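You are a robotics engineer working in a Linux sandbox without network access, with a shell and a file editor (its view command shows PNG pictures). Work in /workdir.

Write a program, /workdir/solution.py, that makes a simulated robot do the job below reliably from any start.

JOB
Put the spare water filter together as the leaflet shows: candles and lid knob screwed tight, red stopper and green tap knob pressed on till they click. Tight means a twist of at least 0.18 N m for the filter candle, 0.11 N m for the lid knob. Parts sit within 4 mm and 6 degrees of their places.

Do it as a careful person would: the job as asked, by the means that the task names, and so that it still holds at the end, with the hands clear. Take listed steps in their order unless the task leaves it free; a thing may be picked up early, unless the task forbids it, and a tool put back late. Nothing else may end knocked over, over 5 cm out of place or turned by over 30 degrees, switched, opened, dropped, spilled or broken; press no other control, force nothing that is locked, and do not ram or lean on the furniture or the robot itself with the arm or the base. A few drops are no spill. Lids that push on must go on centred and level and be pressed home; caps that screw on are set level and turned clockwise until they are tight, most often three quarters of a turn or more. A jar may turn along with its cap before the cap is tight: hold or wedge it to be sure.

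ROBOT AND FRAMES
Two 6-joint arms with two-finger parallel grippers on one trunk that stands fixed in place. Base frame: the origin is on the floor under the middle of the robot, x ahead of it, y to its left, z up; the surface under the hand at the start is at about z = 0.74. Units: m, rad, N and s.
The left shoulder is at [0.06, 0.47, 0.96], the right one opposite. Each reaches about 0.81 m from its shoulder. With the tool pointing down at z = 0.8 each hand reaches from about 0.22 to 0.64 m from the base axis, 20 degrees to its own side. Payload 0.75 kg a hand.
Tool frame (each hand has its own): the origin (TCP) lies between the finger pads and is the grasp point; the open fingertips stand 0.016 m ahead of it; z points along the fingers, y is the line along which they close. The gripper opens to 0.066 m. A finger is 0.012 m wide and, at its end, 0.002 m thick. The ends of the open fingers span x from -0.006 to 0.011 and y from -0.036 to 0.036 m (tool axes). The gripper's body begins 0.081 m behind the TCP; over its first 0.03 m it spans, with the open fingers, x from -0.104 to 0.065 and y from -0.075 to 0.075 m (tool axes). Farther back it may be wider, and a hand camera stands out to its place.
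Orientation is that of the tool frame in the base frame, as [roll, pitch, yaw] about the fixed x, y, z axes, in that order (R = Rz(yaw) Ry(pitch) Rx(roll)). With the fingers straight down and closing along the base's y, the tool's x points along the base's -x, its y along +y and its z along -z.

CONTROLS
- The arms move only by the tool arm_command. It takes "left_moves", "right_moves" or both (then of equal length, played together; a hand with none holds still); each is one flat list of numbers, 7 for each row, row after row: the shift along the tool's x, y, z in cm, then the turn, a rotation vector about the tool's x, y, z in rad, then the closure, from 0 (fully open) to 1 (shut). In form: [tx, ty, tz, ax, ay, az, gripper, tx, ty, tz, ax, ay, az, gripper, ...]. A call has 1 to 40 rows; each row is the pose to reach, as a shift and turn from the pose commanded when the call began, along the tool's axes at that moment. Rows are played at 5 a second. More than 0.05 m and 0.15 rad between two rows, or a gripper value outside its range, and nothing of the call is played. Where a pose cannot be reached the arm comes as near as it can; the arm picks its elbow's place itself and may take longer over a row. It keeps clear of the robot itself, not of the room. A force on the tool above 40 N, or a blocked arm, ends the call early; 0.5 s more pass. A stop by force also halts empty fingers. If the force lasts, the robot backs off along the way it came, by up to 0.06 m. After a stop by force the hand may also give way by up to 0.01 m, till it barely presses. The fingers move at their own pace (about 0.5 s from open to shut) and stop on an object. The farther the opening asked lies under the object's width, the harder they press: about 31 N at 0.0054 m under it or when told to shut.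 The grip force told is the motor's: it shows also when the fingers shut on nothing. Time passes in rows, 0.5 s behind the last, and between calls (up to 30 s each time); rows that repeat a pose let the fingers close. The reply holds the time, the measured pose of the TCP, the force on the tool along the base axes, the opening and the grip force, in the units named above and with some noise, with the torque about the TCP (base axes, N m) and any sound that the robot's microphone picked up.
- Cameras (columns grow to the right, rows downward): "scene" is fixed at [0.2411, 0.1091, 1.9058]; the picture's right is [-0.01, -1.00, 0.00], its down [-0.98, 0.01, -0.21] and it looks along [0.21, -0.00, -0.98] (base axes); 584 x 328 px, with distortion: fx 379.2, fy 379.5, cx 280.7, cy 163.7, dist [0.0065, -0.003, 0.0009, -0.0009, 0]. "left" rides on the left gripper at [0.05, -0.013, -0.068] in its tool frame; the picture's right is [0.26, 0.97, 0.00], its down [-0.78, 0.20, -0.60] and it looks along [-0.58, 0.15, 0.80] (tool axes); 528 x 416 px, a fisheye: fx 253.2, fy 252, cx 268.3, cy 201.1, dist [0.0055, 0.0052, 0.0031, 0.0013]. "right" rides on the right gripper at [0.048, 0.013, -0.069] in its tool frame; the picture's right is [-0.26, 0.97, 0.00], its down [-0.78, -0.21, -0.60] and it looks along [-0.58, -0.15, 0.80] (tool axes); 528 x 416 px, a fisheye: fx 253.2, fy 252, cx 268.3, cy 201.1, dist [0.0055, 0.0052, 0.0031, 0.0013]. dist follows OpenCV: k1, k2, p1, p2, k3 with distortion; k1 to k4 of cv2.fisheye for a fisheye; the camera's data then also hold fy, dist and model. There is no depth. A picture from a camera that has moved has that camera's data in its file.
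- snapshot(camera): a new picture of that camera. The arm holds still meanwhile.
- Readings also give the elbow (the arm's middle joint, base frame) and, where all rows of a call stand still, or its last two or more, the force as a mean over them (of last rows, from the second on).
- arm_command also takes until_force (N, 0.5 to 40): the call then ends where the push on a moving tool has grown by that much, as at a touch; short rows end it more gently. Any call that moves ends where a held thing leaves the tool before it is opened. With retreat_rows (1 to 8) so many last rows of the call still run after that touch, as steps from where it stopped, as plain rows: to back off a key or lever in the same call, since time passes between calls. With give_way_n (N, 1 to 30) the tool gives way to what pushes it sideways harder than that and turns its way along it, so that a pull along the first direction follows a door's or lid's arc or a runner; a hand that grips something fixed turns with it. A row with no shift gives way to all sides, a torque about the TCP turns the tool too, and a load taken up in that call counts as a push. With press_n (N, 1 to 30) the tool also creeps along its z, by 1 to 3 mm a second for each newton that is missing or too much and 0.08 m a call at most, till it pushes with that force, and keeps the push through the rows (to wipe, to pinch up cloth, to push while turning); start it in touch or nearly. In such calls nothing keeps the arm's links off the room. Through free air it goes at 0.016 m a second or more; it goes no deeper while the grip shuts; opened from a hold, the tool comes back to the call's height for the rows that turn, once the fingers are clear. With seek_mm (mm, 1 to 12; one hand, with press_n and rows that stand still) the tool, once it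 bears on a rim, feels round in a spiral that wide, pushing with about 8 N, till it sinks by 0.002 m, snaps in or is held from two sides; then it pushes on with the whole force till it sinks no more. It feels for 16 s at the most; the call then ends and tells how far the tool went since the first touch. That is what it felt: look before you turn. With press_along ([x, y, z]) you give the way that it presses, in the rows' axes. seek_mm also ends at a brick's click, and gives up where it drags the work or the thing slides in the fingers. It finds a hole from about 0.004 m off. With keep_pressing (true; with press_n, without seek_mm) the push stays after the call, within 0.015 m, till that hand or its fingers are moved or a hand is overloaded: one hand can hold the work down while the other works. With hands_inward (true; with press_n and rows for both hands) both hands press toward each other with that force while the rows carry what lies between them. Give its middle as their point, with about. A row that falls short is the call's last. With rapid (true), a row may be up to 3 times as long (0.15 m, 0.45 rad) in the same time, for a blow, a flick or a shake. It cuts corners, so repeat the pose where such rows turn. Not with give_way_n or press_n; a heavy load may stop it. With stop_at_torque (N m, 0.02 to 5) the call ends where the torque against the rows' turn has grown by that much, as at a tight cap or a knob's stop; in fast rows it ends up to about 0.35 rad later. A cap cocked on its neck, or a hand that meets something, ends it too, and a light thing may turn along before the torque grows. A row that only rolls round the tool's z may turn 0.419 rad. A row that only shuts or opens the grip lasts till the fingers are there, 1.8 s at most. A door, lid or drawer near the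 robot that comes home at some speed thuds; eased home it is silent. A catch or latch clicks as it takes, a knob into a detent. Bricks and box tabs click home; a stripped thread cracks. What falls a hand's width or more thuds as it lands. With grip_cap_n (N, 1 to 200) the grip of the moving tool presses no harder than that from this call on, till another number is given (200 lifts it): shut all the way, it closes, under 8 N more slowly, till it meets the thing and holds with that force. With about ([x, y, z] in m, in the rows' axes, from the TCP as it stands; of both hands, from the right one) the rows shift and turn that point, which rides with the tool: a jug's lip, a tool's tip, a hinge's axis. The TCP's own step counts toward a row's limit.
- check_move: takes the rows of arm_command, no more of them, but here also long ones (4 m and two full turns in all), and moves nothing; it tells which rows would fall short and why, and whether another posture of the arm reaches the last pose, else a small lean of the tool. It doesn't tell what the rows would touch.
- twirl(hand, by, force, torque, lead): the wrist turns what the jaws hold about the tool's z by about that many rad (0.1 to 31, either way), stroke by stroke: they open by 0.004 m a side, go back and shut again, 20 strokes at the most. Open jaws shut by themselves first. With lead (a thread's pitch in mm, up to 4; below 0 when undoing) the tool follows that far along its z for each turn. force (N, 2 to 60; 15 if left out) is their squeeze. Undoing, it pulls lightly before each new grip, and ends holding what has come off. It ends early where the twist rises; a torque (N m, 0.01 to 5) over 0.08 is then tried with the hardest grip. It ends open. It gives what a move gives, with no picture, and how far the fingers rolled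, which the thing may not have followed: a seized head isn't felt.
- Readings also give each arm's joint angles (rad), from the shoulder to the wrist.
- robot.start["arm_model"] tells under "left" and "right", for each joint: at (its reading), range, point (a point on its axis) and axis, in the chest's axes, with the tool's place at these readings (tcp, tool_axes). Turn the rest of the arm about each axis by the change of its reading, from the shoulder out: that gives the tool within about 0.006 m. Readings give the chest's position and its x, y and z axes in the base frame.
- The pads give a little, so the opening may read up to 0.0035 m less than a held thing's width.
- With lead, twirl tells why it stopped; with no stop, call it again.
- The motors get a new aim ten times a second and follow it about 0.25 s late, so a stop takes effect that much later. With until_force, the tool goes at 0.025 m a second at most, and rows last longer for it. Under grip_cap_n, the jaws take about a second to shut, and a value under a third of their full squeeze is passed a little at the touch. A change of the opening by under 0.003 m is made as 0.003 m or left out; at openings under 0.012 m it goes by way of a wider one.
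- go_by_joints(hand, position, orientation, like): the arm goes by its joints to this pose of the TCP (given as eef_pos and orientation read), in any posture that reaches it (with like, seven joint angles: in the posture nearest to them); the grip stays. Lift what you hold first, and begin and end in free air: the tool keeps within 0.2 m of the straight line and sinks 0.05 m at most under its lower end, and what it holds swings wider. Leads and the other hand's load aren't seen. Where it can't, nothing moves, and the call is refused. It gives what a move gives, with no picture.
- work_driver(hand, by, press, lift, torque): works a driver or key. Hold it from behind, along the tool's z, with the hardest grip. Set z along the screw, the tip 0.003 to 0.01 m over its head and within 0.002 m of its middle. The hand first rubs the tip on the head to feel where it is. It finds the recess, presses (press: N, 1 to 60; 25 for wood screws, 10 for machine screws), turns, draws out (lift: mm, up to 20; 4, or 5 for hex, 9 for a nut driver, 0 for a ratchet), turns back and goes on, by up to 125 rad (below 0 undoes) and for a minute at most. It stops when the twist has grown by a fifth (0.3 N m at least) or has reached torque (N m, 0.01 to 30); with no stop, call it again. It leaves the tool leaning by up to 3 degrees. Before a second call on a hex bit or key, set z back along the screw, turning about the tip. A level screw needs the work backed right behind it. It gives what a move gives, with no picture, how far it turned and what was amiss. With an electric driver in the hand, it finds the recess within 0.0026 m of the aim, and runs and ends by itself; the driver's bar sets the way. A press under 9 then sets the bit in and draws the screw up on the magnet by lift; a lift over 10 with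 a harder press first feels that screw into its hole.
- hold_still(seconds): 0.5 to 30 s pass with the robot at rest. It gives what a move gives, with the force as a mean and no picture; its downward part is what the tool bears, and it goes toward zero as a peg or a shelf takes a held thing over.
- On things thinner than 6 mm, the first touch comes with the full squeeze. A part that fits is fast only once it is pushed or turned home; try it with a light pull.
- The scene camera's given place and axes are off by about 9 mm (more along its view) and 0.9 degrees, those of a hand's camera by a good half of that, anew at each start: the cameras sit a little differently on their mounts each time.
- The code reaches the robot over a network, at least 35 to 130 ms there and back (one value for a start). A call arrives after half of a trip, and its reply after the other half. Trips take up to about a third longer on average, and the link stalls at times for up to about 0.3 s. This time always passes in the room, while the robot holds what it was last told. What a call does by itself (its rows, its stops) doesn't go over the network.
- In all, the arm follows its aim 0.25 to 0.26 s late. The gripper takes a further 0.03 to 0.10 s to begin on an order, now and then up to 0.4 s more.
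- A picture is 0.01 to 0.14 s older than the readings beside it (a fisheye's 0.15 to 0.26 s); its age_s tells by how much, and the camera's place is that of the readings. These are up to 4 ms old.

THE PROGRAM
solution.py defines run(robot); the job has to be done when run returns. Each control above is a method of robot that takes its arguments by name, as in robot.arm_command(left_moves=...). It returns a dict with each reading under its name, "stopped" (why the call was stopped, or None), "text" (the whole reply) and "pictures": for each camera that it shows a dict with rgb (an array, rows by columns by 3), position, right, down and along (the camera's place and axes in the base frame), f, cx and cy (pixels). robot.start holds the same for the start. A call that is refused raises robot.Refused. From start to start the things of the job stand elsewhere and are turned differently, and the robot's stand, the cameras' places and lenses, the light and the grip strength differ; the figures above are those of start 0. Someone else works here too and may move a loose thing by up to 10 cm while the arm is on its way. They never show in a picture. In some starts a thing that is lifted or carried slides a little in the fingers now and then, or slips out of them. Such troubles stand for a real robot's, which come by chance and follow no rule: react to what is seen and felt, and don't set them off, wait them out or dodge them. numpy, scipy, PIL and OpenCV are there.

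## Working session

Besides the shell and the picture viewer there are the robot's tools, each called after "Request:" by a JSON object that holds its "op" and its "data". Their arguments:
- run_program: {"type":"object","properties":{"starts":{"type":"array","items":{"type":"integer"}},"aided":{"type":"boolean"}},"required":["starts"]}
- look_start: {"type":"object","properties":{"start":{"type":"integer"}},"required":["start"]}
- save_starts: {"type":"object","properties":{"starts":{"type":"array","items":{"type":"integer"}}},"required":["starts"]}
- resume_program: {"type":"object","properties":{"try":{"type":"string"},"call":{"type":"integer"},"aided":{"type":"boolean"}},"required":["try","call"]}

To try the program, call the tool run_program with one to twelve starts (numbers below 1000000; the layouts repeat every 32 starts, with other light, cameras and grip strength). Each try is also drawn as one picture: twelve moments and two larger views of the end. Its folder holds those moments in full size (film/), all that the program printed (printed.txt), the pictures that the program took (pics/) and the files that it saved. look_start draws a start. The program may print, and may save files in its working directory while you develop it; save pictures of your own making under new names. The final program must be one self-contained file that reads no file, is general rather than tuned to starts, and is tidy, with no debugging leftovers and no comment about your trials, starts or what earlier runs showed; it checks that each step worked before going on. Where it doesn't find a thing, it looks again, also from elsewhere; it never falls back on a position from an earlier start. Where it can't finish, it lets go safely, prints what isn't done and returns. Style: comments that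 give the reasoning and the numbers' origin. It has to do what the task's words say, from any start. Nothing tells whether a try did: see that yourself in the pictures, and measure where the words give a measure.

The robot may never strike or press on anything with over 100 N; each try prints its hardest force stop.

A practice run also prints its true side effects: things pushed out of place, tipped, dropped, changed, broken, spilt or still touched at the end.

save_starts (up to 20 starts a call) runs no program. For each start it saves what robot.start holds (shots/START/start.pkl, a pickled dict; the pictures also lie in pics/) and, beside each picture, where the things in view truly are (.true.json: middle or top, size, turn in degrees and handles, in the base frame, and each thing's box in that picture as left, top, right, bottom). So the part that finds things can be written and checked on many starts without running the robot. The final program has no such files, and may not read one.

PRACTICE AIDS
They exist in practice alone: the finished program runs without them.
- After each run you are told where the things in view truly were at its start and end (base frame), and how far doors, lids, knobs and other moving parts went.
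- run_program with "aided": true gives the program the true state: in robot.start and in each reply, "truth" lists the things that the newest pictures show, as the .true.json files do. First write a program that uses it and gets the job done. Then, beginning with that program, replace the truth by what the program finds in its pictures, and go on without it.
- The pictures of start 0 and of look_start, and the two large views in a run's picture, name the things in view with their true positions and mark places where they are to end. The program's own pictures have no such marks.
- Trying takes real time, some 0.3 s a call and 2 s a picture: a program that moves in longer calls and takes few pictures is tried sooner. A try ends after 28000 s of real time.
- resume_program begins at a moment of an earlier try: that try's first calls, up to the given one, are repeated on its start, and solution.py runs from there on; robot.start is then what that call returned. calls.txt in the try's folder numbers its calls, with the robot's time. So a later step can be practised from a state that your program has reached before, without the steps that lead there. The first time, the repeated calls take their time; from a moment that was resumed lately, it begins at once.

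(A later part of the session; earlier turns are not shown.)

View /workdir/v/a.png

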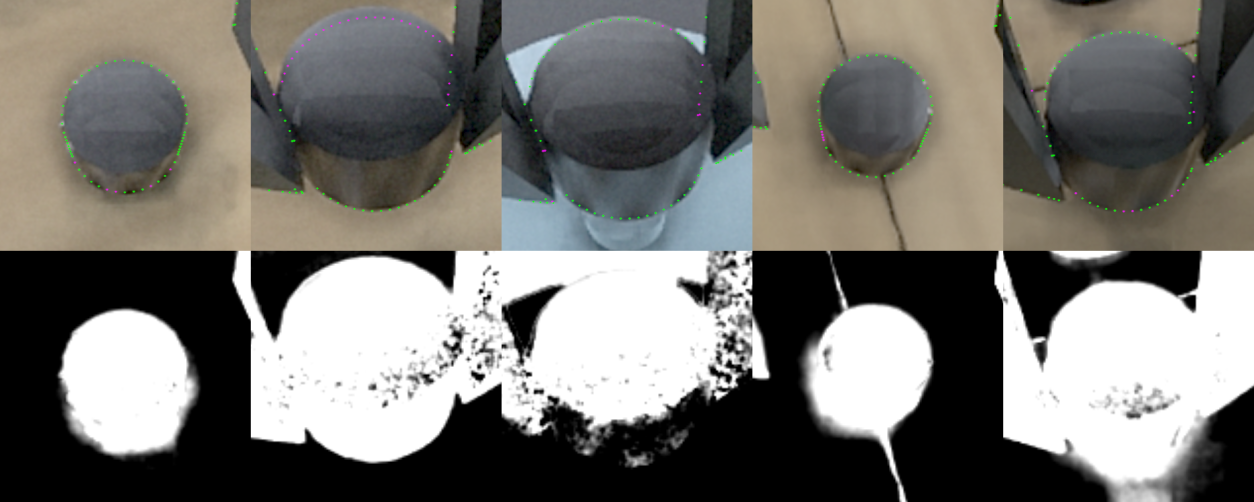

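```bash
cd /workdir && ls && cat mk.sh && wc -l src/*.py
```

```text
__pycache__
crops.py
ed.py
exp
lay.py
lg.sh
lib.py
mk.sh
mont.py
pall.sh
pics
runs
shots
solution.py
src
src_v1
src_v2
src_v3
start0
truth.py
v
#!/bin/bash
# mk.sh exp/eN.py : dev build ; mk.sh : final build
cd /workdir; if [ -n "$1" ]; then cat src/*.py exp/dev.py exp/devjob.py "$1" > solution.py; else cat src/*.py > solution.py; fi; python3 -m py_compile solution.py
    94 src/a_geometry.py
   262 src/b_arm.py
   258 src/c_parts.py
   433 src/d_vision.py
   463 src/e_plan.py
   362 src/f_hands.py
   163 src/g_job.py
  2035 total
```

```bash
cd /workdir && cat src/a_geometry.py src/b_arm.py
```

```text
import re

import cv2
import numpy as np
from scipy.spatial import ConvexHull
from scipy.spatial.transform import Rotation

MM = 0.001
DEG = np.pi / 180
UP = np.array([0.0, 0.0, 1.0])


class Mishap(Exception):
    """Something went otherwise than planned; the step is begun anew."""


class Trouble(Exception):
    """A step that cannot be done; the message says why."""


# ----------------------------------------------------------------------------
# Rigid motions. Poses are 4x4 matrices; leading axes hold batches of them.
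# ----------------------------------------------------------------------------

def shift(x=0.0, y=0.0, z=0.0):
    place = np.stack(np.broadcast_arrays(x, y, z), -1)
    T = np.tile(np.eye(4), place.shape[:-1] + (1, 1))
    T[..., :3, 3] = place
    return T


def spin(axis, angle):
    """A turn about the axis 'x', 'y' or 'z'."""
    angle = np.asarray(angle, float)
    i, j = {"x": (1, 2), "y": (2, 0), "z": (0, 1)}[axis]
    T = np.tile(np.eye(4), angle.shape + (1, 1))
    T[..., i, i] = T[..., j, j] = np.cos(angle)
    T[..., j, i] = np.sin(angle)
    T[..., i, j] = -np.sin(angle)
    return T


def pose(place, axes):
    T = np.eye(4)
    T[:3, :3], T[:3, 3] = axes, place
    return T


def inv(T):
    U = np.array(T, float)
    U[..., :3, :3] = np.swapaxes(T[..., :3, :3], -1, -2)
    U[..., :3, 3] = -np.einsum("...ji,...j->...i", T[..., :3, :3], T[..., :3, 3])
    return U


def apply(T, points):
    points = np.asarray(points, float)
    if points.ndim == 1:
        return T[..., :3, :3] @ points + T[..., :3, 3]
    return points @ np.swapaxes(T[..., :3, :3], -1, -2) + T[..., None, :3, 3]


def twist(x):
    """The pose for six numbers: a shift, then a rotation vector."""
    return pose(x[:3], cv2.Rodrigues(np.array(x[3:6], float))[0])


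def untwist(T):
    return np.r_[T[:3, 3], Rotation.from_matrix(T[:3, :3]).as_rotvec()]


def norm(v):
    return np.linalg.norm(v, axis=-1)


def unit(v):
    return v / (norm(v)[..., None] + 1e-12)


def wrap(angle):
    return (angle + np.pi) % (2 * np.pi) - np.pi


def angle_between(a, b):
    return np.arctan2(norm(np.cross(a, b)), np.sum(a * b, -1))


def turn_onto(a, b):
    """The smallest turn that takes direction a to direction b."""
    return twist(np.r_[0, 0, 0, unit(np.cross(a, b)) * angle_between(a, b)])


def millimetres(*rows):
    return np.array(rows, float) * MM


# ----------------------------------------------------------------------------
# The arms
# ----------------------------------------------------------------------------

# Link lengths, and the angle by which the upper arm's dog-leg sets the elbow off, as in robot.start["arm_model"].
UPPER_ARM, FOREARM, HAND, DOG_LEG = 0.3059, 0.3, 0.1997, 0.1974
SHOULDER = {"left": np.array([0.06, 0.47, 0.96]), "right": np.array([0.06, -0.47, 0.96])}
# Waist, shoulder, elbow, forearm roll, wrist pitch, wrist roll. These ranges lie inside the robot's own: they keep the
# elbow and the wrist from straightening (singular), and the hand from folding onto the forearm.
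JOINT_LOW = np.array([-1.2, -1.5, 0.40, -2.2, 0.25, -2.9])
JOINT_HIGH = np.array([2.0, 1.21, 2.75, 2.2, 1.95, 2.9])
FULL_OPENING = 0.066
# The hand cameras' places in the tool frame as the robot gives them (shift, rotation vector).
GIVEN_MOUNT = {"left": twist([0.0479, -0.0127, -0.07, -0.5434, -0.4185, 1.2642]),
               "right": twist([0.0479, 0.0127, -0.07, -0.4477, -0.5825, 1.7592])}
# Half the play that friction leaves each joint when its aim is ramped to and fro (rad), without the shoulder's load.
DEAD_BAND = np.array([2.5, -1.5, 4.0, 2.3, 3.5, 2.0]) * 1e-3
# The joints' springs (N m a rad), from the force readings as single aims are moved with the hand blocked.
STIFFNESS = np.array([70, 300, 230, 25, 72, 7])


class Link:
    """The robot and its newest readings."""

    def __init__(self, robot):
        self.robot = robot
        self.reply = robot.start
        self.sounds = []

    def call(self, control, **arguments):
        try:
            reply = getattr(self.robot, control)(**arguments)
        except self.robot.Refused as refusal:
            raise Mishap(f"{control} was refused: {refusal}") from refusal
        if "left_eef_pos" in reply:
            self.reply = reply
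        self.sounds += re.findall(r"heard: (.*)", reply["text"])
        return reply


class Arm:
    """One arm, addressed in true poses.

    The joints read off by constant angles and the shoulder stands a little off its place, so the true pose of the
    tool is base * (ideal arm at reading + offsets). Both, and the camera's mount, are found by adjust().

    Rows are relative to a commanded pose that is never told. `aim` stands for it: the posture in which the joints would
    come to rest without friction or touch. It is put right after every free move, which also takes up the arm's sag.
    """

    def __init__(self, link, side):
        self.link, self.side = link, side
        self.sign = 1 if side == "right" else -1
        self.shoulder = SHOULDER[side]
        self.offsets, self.base, self.mount = np.zeros(6), np.eye(4), GIVEN_MOUNT[side]
        self.cast = np.zeros(3)
        self.aim = self.q
        self.closure = 0.0
        self.held, self.grip_width = None, 0.0

    # Kinematics

    def chain(self, q):
        """The frames after each joint of the ideal arm; the last is the tool's."""
        q = np.asarray(q, float)
        waist = shift(*self.shoulder) @ spin("z", self.sign * q[..., 0])
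        upper = waist @ spin("y", q[..., 1] + DOG_LEG)
        elbow = upper @ shift(z=UPPER_ARM) @ spin("y", q[..., 2] - DOG_LEG)
        roll = elbow @ shift(z=FOREARM) @ spin("z", self.sign * q[..., 3])
        wrist = roll @ spin("y", q[..., 4])
        return waist, upper, elbow, roll, wrist, wrist @ spin("z", self.sign * q[..., 5]) @ shift(z=HAND)

    def ideal_ik(self, T):
        """Joint angles of the ideal arm with the elbow up; NaN beyond its reach."""
        wrist = T[..., :3, 3] - HAND * T[..., :3, 2] - self.shoulder
        d = norm(wrist)
        waist = np.arctan2(wrist[..., 1], wrist[..., 0])
        line = np.arctan2(norm(wrist[..., :2]), wrist[..., 2])
        with np.errstate(invalid="ignore"):
            upper = line - np.arccos((UPPER_ARM**2 + d * d - FOREARM**2) / (2 * UPPER_ARM * d))
            fore = line + np.arccos((FOREARM**2 + d * d - UPPER_ARM**2) / (2 * FOREARM * d))
        M = spin("y", -fore) @ spin("z", -waist) @ T
        return np.stack([self.sign * waist, upper - DOG_LEG, fore - upper + DOG_LEG,
                         self.sign * np.arctan2(M[..., 1, 2], M[..., 0, 2]),
                         np.arctan2(norm(M[..., :2, 2]), M[..., 2, 2]),
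                         self.sign * np.arctan2(M[..., 2, 1], -M[..., 2, 0])], -1)

    def fk(self, q):
        return self.base @ self.chain(q + self.offsets)[-1]

    def ik(self, T):
        return self.ideal_ik(inv(self.base) @ T) - self.offsets

    def strain(self, q):
        """How awkward a posture is: 0 well inside the joints' ranges, infinite outside them."""
        room = np.minimum(q - JOINT_LOW, JOINT_HIGH - q)
        cost = (np.clip(1 - room / [0.2, 0.2, 0.3, 0.9, 0.4, 0.4], 0, 1) ** 2).sum(-1)
        return np.where((room >= 0).all(-1), cost, np.inf)

    # Readings

    def reading(self, name):
        return self.link.reply[f"{self.side}_{name}"]

    @property
    def q(self):
        """The joint readings, taken from the pose reading, which is the less noisy of the two."""
        axes = Rotation.from_euler("xyz", self.reading("orientation")).as_matrix()
        q = self.ideal_ik(pose(self.reading("eef_pos"), axes))
        coarse = np.delete(np.array(self.reading("joint angles"), float), 2)
        return q if abs(q - coarse).max() < 0.03 else coarse

    @property
    def tool(self):
        return self.fk(self.q)

    @property
    def width(self):
        return self.reading("grip_width")

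    @property
    def emptied(self):
        """Whether the fingers have closed in since they took hold."""
        return self.width < max(self.grip_width - 2.5 * MM, self.grip_width / 2)

    @property
    def load(self):
        """The upward force on the tool."""
        return self.reading("wrist_force")[2]

    @property
    def twist(self):
        """The torque with which the tool turns something clockwise about its z."""
        return -self.chain(self.q)[-1][:3, 2] @ self.reading("torque")

    # Motion

    def rows(self, aims, closures):
        """Rows for arm_command that lead through these joint aims."""
        steps = inv(self.chain(self.aim)[-1]) @ self.chain(aims)[-1]
        turns = Rotation.from_matrix(steps[:, :3, :3]).as_rotvec()
        return np.c_[steps[:, :3, 3] * 100, turns, np.broadcast_to(closures, len(aims))].ravel().tolist()

    def play(self, aims, closures=None, free=True, **options):
        """One arm_command; `free` says that the hand bears on nothing. Returns why it was stopped, or None."""
        closures = np.atleast_1d(self.closure if closures is None else closures)
        before = self.q
        reply = self.link.call("arm_command", **{f"{self.side}_moves": self.rows(aims, closures)}, **options)
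        self.closure = float(closures[-1])
        if reply["stopped"]:
            self.aim = self.q  # the robot has put the commanded pose about where the tool is
        else:
            self.aim = self.reckon_aim(before, aims) if free else aims[-1]
        return reply["stopped"]

    def nudge(self, aim, rows=3):
        """A small step in or near touch. The row is repeated, so that the force is read as a mean."""
        return self.play(np.array([aim] * rows), free=False)

    def relax(self):
        """Take the load off the joints' springs, so that nothing jumps when the fingers open."""
        self.follow([self.q], 0.02, free=False)

    def band(self):
        """Friction lets each joint rest this far (rad) to either side of its aim; the shoulder's grows with its load."""
        reach = norm((self.chain(self.q)[3][:3, 3] - self.shoulder)[:2])
        return DEAD_BAND + [0, 0.028 * reach, 0, 0, 0, 0]

    def reckon_aim(self, rest, aims):
        """The aim after a free move from the posture `rest`: a joint that has just been driven along trails it by the
        whole of its band, any other lies within its band."""
        band, heading = self.band(), np.zeros(6)
        for aim in aims:
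            pulled = np.clip(rest, aim - band, aim + band)
            heading = np.where(pulled != rest, np.sign(pulled - rest), heading)
            rest = pulled
        driven = (heading != 0) & (abs(aims[-1] - rest) > 0.9 * band)
        return self.q + np.where(driven, heading * band, np.clip(aims[-1] - self.q, -band, band))

    def follow(self, path, speed=0.04, **options):
        """Play a line through joint aims, easing in and out; speed is in m a row."""
        path = np.vstack([self.aim, path])
        fine = np.vstack([np.linspace(a, b, 24, endpoint=False) for a, b in zip(path, path[1:])] + [path[-1]])
        T = self.chain(fine)[-1]
        cosine = (np.einsum("nij,nij->n", T[1:, :3, :3], T[:-1, :3, :3]) - 1) / 2
        effort = np.maximum(norm(np.diff(T[:, :3, 3], axis=0)) / speed,
                            np.arccos(np.clip(cosine, -1, 1)) / min(0.12, 5 * speed))
        length = np.r_[0, np.cumsum(effort + 1e-9)]
        pace = np.ones(int(np.ceil(length[-1])))
        if len(pace) > 2:
            pace = np.r_[0.3, 0.7, pace[2:], 0.7, 0.3]
        marks = np.cumsum(pace) / pace.sum() * length[-1]
        aims = np.stack([np.interp(marks, length, column) for column in fine.T], 1)
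        # 20 rows of 0.12 rad keep a call's rotation vectors clear of their wrap at pi.
        for start in range(0, len(aims), 20):
            stopped = self.play(aims[start:start + 20], **options)
            if stopped:
                return stopped
        return None

    def glide(self, T, speed=0.02, **options):
        """Move the tool along a straight line to T, each joint aimed ahead by its friction."""
        start = self.tool
        step = untwist(inv(start) @ T)
        count = int(norm(step[:3]) / 0.015 + norm(step[3:]) / 0.1) + 1
        line = self.ik(np.array([start @ twist(step * (k + 1) / count) for k in range(count)]))
        if not np.isfinite(line).all():
            raise Mishap(f"a straight move leaves the {self.side} arm's reach")
        line[:, 5] = np.unwrap(np.r_[self.q[5], line[:, 5]])[1:]
        return self.follow(self.lead(line), speed, **options)

    def lead(self, line):
        """Aims that make the joints follow this line; one that has next to no way to go is left alone."""
        heading = np.sign(np.diff(np.vstack([self.q, line]), axis=0))
        matters = abs(line - self.q) > 2e-3
        return np.where(matters, line + heading * self.band(), self.aim)

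    def settle(self, T, tolerance=1.2 * MM):
        """Glide to T until the readings agree; a turn counts by what it does 0.1 m from the TCP."""
        for _ in range(4):
            miss = untwist(inv(T) @ self.tool)
            if max(norm(miss[:3]), 0.1 * norm(miss[3:])) < tolerance or self.glide(T):
                return

    def slopes(self, point):
        """How a point that rides with the tool moves with each joint."""
        q = self.q
        return (apply(self.fk(q + 1e-4 * np.eye(6)), point) - apply(self.fk(q), point)).T / 1e-4

    def wrist_aim(self, point, move):
        """Aims that shift a riding point sideways by `move` with the wrist alone, whose steps are the finest."""
        slope = self.slopes(point)[:2, 3:]
        step = np.linalg.solve(slope.T @ slope + np.diag([1e-3, 1e-3, 0.1]), slope.T @ move[:2])
        step = np.r_[0, 0, 0, np.clip(step, -0.02, 0.02)]
        return np.where(abs(step) > 1e-3, self.q + step + np.sign(step) * self.band(), self.aim)

    def trim(self, point, goal, tolerance=0.4 * MM):
        """Bring a riding point over goal."""
        for _ in range(5):
            miss = goal - apply(self.tool, point)
            if norm(miss[:2]) < tolerance or self.play(self.wrist_aim(point, miss)[None]):
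                return

    def sink(self, point, goal, step):
        """Lower a riding point by a small step. Only the shoulder goes down and the wrist keeps the point over goal,
        so that the other joints' jerks stay out of it and a blocked step does not push sideways."""
        slope = self.slopes(point)[:, 1]
        turn = -step / slope[2]
        aim = self.wrist_aim(point, goal - apply(self.tool, point) - slope * turn)
        aim[1] = max(aim[1], self.q[1] + self.band()[1]) + turn
        return self.nudge(aim)

    def spring(self, force):
        """How far the aims must lie beyond the joints for the tool to press straight down with that force."""
        return -force * self.slopes(np.zeros(3))[2] / STIFFNESS

    def grip(self, opening):
        closure = float(np.clip(1 - opening / FULL_OPENING, 0, 1))
        if closure != self.closure:
            self.play(np.array([self.aim] * 2), closure, free=False)
```

```bash
cd /workdir && cat src/c_parts.py
```

```text
# ----------------------------------------------------------------------------
# Shapes. Lengths are given in mm, measured from the parts' outlines in hand-camera pictures.
# ----------------------------------------------------------------------------

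TABLE = 0.74


def circle(count):
    angles = np.linspace(0, 2 * np.pi, int(count), endpoint=False)
    return np.c_[np.cos(angles), np.sin(angles), 0 * angles]


class Solid:
    """A solid of revolution about the z axis of `at`; its (radius, height) profile runs with the material on the left."""

    CELL, BORDER = 0.5 * MM, 50 * MM

    def __init__(self, profile, colour=None, at=np.eye(4)):
        self.profile, self.colour, self.at, self.back = millimetres(*profile), colour, at, inv(at)
        self.edges = np.diff(self.profile, axis=0)
        self.normals = unit(self.edges[:, ::-1] * [1, -1])
        self.field = None

    def distance(self, points):
        """Signed distance from the surface, looked up in a table; it levels off at BORDER."""
        if self.field is None:
            corners = (self.profile + self.BORDER) / self.CELL
            whole = np.vstack([corners, (corners * [-1, 1] + [2 * self.BORDER / self.CELL, 0])])
            inside = np.zeros(np.ceil(corners.max(0) + self.BORDER / self.CELL).astype(int)[::-1], np.uint8)
            cv2.fillPoly(inside, list(np.round(whole).astype(np.int32).reshape(2, -1, 2)), 1)
            self.field = self.CELL * (cv2.distanceTransform(1 - inside, cv2.DIST_L2, 5)
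                                      - cv2.distanceTransform(inside, cv2.DIST_L2, 5))
        p = apply(self.back, points)
        cells = [np.clip((v + self.BORDER) / self.CELL + 0.5, 0, n - 1).astype(int)
                 for v, n in zip((p[:, 2], np.hypot(p[:, 0], p[:, 1])), self.field.shape)]
        return self.field[cells[0], cells[1]]

    def hides(self, points, eye):
        """Which points this solid hides from the eye: the rays are cut with each cone and disc of its surface."""
        p = apply(self.back, points)
        ray = apply(self.back, eye) - p
        length = norm(ray)[:, None]
        (px, py, pz), (dx, dy, dz) = p.T[:, :, None], (ray / length).T[:, :, None]
        (r0, z0), (dr, rise) = self.profile[:-1].T, self.edges.T
        with np.errstate(all="ignore"):
            t = (z0 - pz) / dz
            along = (np.hypot(px + t * dx, py + t * dy) - r0) / dr
            hit = (rise == 0) & (t > MM) & (t < length) & (along > 0) & (along < 1)
            slope = dr / rise
            r = r0 + slope * (pz - z0)
            a, b = dx * dx + dy * dy - (slope * dz) ** 2, px * dx + py * dy - r * slope * dz
            root = np.sqrt(b * b - a * (px * px + py * py - r * r))
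            for t in ((-b - root) / a, (-b + root) / a):
                along = (pz + t * dz - z0) / rise
                hit |= (t > MM) & (t < length) & (along > 0) & (along < 1)
        return hit.any(1)

    def skin(self, gap=4 * MM):
        rings = [start + edge * f for start, edge in zip(self.profile, self.edges)
                 for f in np.arange(0, 1, min(1, 3 * gap / norm(edge)))]
        return apply(self.at, np.vstack([circle(1 + 2 * np.pi * r / gap) * r + UP * z for r, z in rings]))

    def outline(self, eye, gap):
        """Points where the surface turns away from the eye, and the directions that lead out of the silhouette."""
        eye = apply(self.back, eye)
        points, outward = [], []
        for i, (r, z) in enumerate(self.profile[:-1]):
            before, after = self.normals[i - 1], self.normals[i]
            if r > 0 and before[0] * after[1] - before[1] * after[0] > 0:
                e = circle(np.clip(2 * np.pi * r / gap, 16, 120))
                p = e * r + UP * z
                n0, n1 = e * before[0] + UP * before[1], e * after[0] + UP * after[1]
                turns = (n0 * (eye - p)).sum(1) * (n1 * (eye - p)).sum(1) < 0
                points.append(p[turns])
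                outward.append(across(e[:, [1, 0, 2]] * [-1, 1, 0], eye - p, n0 + n1)[turns])
            cosine = (r - after[1] * (eye[2] - z) / max(after[0], 1e-9)) / (norm(eye[:2]) + 1e-9)
            if after[0] > 0.1 and abs(cosine) < 1:
                count = max(1, int(norm(self.edges[i]) / gap))
                line = self.profile[i] + (np.arange(count)[:, None] + 0.5) / count * self.edges[i]
                for angle in np.arctan2(eye[1], eye[0]) + np.arccos(cosine) * np.array([1, -1]):
                    e = np.array([np.cos(angle), np.sin(angle), 0])
                    points.append(line[:, :1] * e + line[:, 1:] * UP)
                    outward.append(np.tile(e * after[0] + UP * after[1], (count, 1)))
        points, outward = apply(self.at, np.vstack(points)), np.vstack(outward) @ self.at[:3, :3].T
        return points, outward


class Ring:
    """A circle on a surface where a colour ends. `facing` is the surface's normal and `outward` leads out of the colour,
    both as (radial, axial)."""

    def __init__(self, radius, height, facing, outward, colour, at=np.eye(4)):
        self.radius, self.height, self.colour, self.at = radius * MM, height * MM, colour, at
        self.facing, self.outward = facing, outward

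    def outline(self, eye, gap):
        e = circle(np.clip(2 * np.pi * self.radius / gap, 16, 120))
        p = e * self.radius + UP * self.height
        sight = unit(apply(inv(self.at), eye) - p)
        seen = ((e * self.facing[0] + UP * self.facing[1]) * sight).sum(1) > 0.25
        outward = across(e[:, [1, 0, 2]] * [-1, 1, 0], sight, e * self.outward[0] + UP * self.outward[1])
        return apply(self.at, p[seen]), outward[seen] @ self.at[:3, :3].T


def across(tangent, sight, side):
    """The direction across an edge as the eye sees it, toward the given side."""
    n = unit(np.cross(tangent, sight))
    return n * np.sign((n * side).sum(1))[:, None]


class Block:
    """A box between two corners."""

    def __init__(self, low, high, colour=None, at=np.eye(4)):
        (self.low, self.high), self.colour, self.at, self.back = millimetres(low, high), colour, at, inv(at)

    def distance(self, points):
        p = apply(self.back, points)
        out = np.maximum(self.low - p, p - self.high)
        return norm(np.maximum(out, 0)) + np.minimum(out.max(1), 0)

    def hides(self, points, eye):
        p = apply(self.back, points)
        with np.errstate(all="ignore"):
            t = (np.array([self.low, self.high])[:, None] - p) / (apply(self.back, eye) - p)
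        return np.maximum(t.min(0).max(1), 0.01) < np.minimum(t.max(0).min(1), 1)

    def skin(self, gap=8 * MM):
        axes = [np.linspace(a, b, int((b - a) / gap) + 2) for a, b in zip(self.low, self.high)]
        p = np.stack(np.meshgrid(*axes), -1).reshape(-1, 3)
        return apply(self.at, p[((p == self.low) | (p == self.high)).sum(1) >= 2])

    def outline(self, eye, gap):
        """The border of the -y face: that of a thin sheet seen from its front."""
        (x0, y, z0), (x1, _, z1) = self.low, self.high
        corners = apply(self.at, [(x0, y, z0), (x1, y, z0), (x1, y, z1), (x0, y, z1)])
        sides = np.repeat(np.roll(corners, -1, 0) - corners, 20, 0)
        points = np.repeat(corners, 20, 0) + sides * np.tile(np.linspace(0.05, 0.95, 20), 4)[:, None]
        return points, across(sides, eye - points, points - corners.mean(0))


def cylinder(radius, low, high, colour=None, at=np.eye(4)):
    return Solid([(0, low), (radius, low), (radius, high), (0, high)], colour, at)


class Kind:
    """A sort of thing: the solids it takes up, the marks by which it is seen (its solids, if none are given), and
    the keys, marks which show how a round thing is turned."""

    def __init__(self, name, solids, marks=None, keys=()):
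        self.name, self.solids, self.marks, self.keys = name, solids, marks or solids, list(keys)
        self.skin = np.vstack([solid.skin() for solid in solids])
        self.low, self.high = self.skin.min(0), self.skin.max(0)
        self.middle = (self.low + self.high) / 2
        self.reach = norm(self.skin - self.middle).max()
        self.radius, self.height = self.high[0], self.high[2]
        self.rests = [np.eye(4)]


class Thing:
    """A thing of the job. T is its pose in the base frame, or in the tool frame while an arm holds it. It moves with
    its carrier, the thing on which it sits. There it may be fitted (as the leaflet wants it), and fast (screwed or
    snapped on) too."""

    def __init__(self, kind, T):
        self.kind, self.marks = kind, kind.marks
        self.carrier, self.offset = None, T
        self.arm = self.hold = None
        self.fitted = self.fast = False
        self.rested = []

    @property
    def T(self):
        return self.offset if self.carrier is None else self.carrier.T @ self.offset

    @T.setter
    def T(self, T):
        self.offset = T if self.carrier is None else inv(self.carrier.T) @ T

    def put(self, T, carrier=None, arm=None):
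        self.carrier, self.arm = carrier, arm
        self.T = T

    @property
    def name(self):
        return self.kind.name

    @property
    def middle(self):
        return apply(self.T, self.kind.middle)

    @property
    def lies(self):
        return self.T[2, 2] < 0.9

    @property
    def root(self):
        return self if self.carrier is None else self.carrier.root

    def distance(self, points):
        p = apply(inv(self.T), points)
        return np.min([solid.distance(p) for solid in self.kind.solids], 0)


def lying(height, droop=0.0):
    """On its side, the axis along x; `height` is that of the thing's origin, `droop` the tilt of its top."""
    return shift(z=height * MM) @ spin("y", np.pi / 2 + droop)


# Each thing's origin is on its axis at its lowest point as built in; z is up. The crock's tap points along -y, and
# the leaflet has the chamber's candle sockets on the tap's side and the stopper's hole opposite.
PEG = shift(0, -0.1205, 0.056)
STOPPER_HOLE = shift(0, 0.036)
SOCKETS = [shift(x, -0.012) for x in (-0.030, 0.030)]
HOLDER_HOLES = [shift(x, 0, 0.016) for x in (-0.062, 0.0023, 0.0623)]
SIDEWAYS, UPWARD = (1, 0), (0, 1)

TAP = [cylinder(8, 78, 112, "white", shift(z=0.040) @ spin("x", np.pi / 2)),
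       Solid([(0, -40), (5, -40), (10, -24), (10, -2), (4, -2), (4, 7), (0, 7)], "white", PEG)]
CROCK_SHELL = Solid([(0, 0), (74, 0), (78, 5), (78, 120), (72, 120), (72, 22), (5, 22), (5, 35), (0, 35)])
CROCK = Kind("crock", [CROCK_SHELL] + TAP, [Solid([(0, 2), (74.4, 2), (77.8, 5.3), (78, 119.5), (0, 119.5)], "cream")], TAP)
CHAMBER = Kind("upper chamber",
               [Solid([(0, 0), (62, 0), (62, 10), (75, 11), (76, 95), (72, 95), (72, 14), (59, 13), (59, 4), (0, 4)])],
               [Solid([(0, 0), (62, 0), (62, 10), (75, 11.7), (76, 95), (0, 95)], "sky")],
               [Ring(9.5, 6.5, UPWARD, SIDEWAYS, "brass", socket) for socket in SOCKETS])
LID_BODY = Solid([(0, 0), (68, 0), (68, 8), (77, 8), (77, 10.3), (11.2, 18), (11.2, 34), (0, 34)], "sky")
LID = Kind("lid", [LID_BODY, cylinder(3, 34, 44)], [LID_BODY])
COLLAR = Kind("collar", [Solid([(66.2, 0), (71, 0), (71, 8), (80.8, 8), (80.5, 19.7), (66.2, 19.7), (66.2, 0)], "blue")])
CARTRIDGE = Kind("cartridge", [Solid([(0, 0), (21.8, 0), (21.8, 74), (20, 76), (0, 76)], "white")])
SEAL = Kind("seal", [Solid([(9.7, 0), (18.2, 0), (18.2, 10), (9.7, 10), (9.7, 0)], "black")])
TAP_KNOB = Kind("tap knob", [Solid([(0, 0), (11.8, 0), (11.3, 19), (0, 19)], "green")])
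LID_KNOB = Kind("lid knob", [Solid([(0, 0), (15.7, 0), (15.7, 19.5), (10, 21.3), (0, 22)], "gloss")])
STOPPER = Kind("stopper", [Solid([(0, 0), (4.5, 0), (4.5, 6), (11, 6), (11, 10), (7, 10), (7, 41), (0, 41)], "red")])
CANDLE_BODY = Solid([(0, 0), (4, 0), (4, 8), (18, 8), (18, 18), (17.3, 18), (17.3, 72), (16.4, 76), (14.3, 79.2), (11, 81.4),
                     (7, 82), (0, 82)], "candle")
CANDLE = Kind("candle", [CANDLE_BODY], [CANDLE_BODY, Ring(18, 18, SIDEWAYS, UPWARD, "blue")])
HOLDER = Kind("holder", [Block((-90, -28, 0), (90, 28, 16))],
              [Ring(5.5, 0, UPWARD, SIDEWAYS, "hole", hole) for hole in HOLDER_HOLES])
LEAFLET_SHEET = Block((-210, 0, 0), (210, 4, 297), "white", shift(y=-0.0965) @ spin("x", -27 * DEG))
LEAFLET = Kind("leaflet", [LEAFLET_SHEET, Block((-210, -20, 0), (210, 96, 140))], [LEAFLET_SHEET])
STOPPER.rests = [lying(12.2, 7.4 * DEG)]
CANDLE.rests = [lying(18.5, 1.5 * DEG)]
STOPPER.stud, CANDLE.stud = 6 * MM, 8.5 * MM

# A finger's cross-sections in the tool frame: z, then x from and to, then y from and to beyond half the opening.
FINGER = millimetres((15.1, -0.8, 9.4, -0.1, 0), (5.2, -4.7, 12, 1.1, 3.5), (-14.9, -10.7, 15.5, 2.4, 13.4),
                     (-38.6, -19.1, 20.6, 4.7, 22.5), (-46.8, -21.9, 28.1, 5.4, 23.7), (-53.4, -24.3, 28.7, 6.1, 24.3),
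                     (-63, -20, 22, 7, 26), (-81, -20, 20, 7, 27))


def finger_corners(opening, steps):
    """The four long edges of both fingers, as an array of finger, section, corner, xyz."""
    marks = np.arange(0, len(FINGER) - 1 + 1e-9, 1 / steps)
    z, x0, x1, y0, y1 = (np.interp(marks, np.arange(len(FINGER)), column) for column in FINGER.T)
    return np.array([np.stack([np.c_[x, side * (y + opening / 2), z]
                               for x, y in ((x0, y0), (x1, y0), (x1, y1), (x0, y1))], 1) for side in (1, -1)])
```

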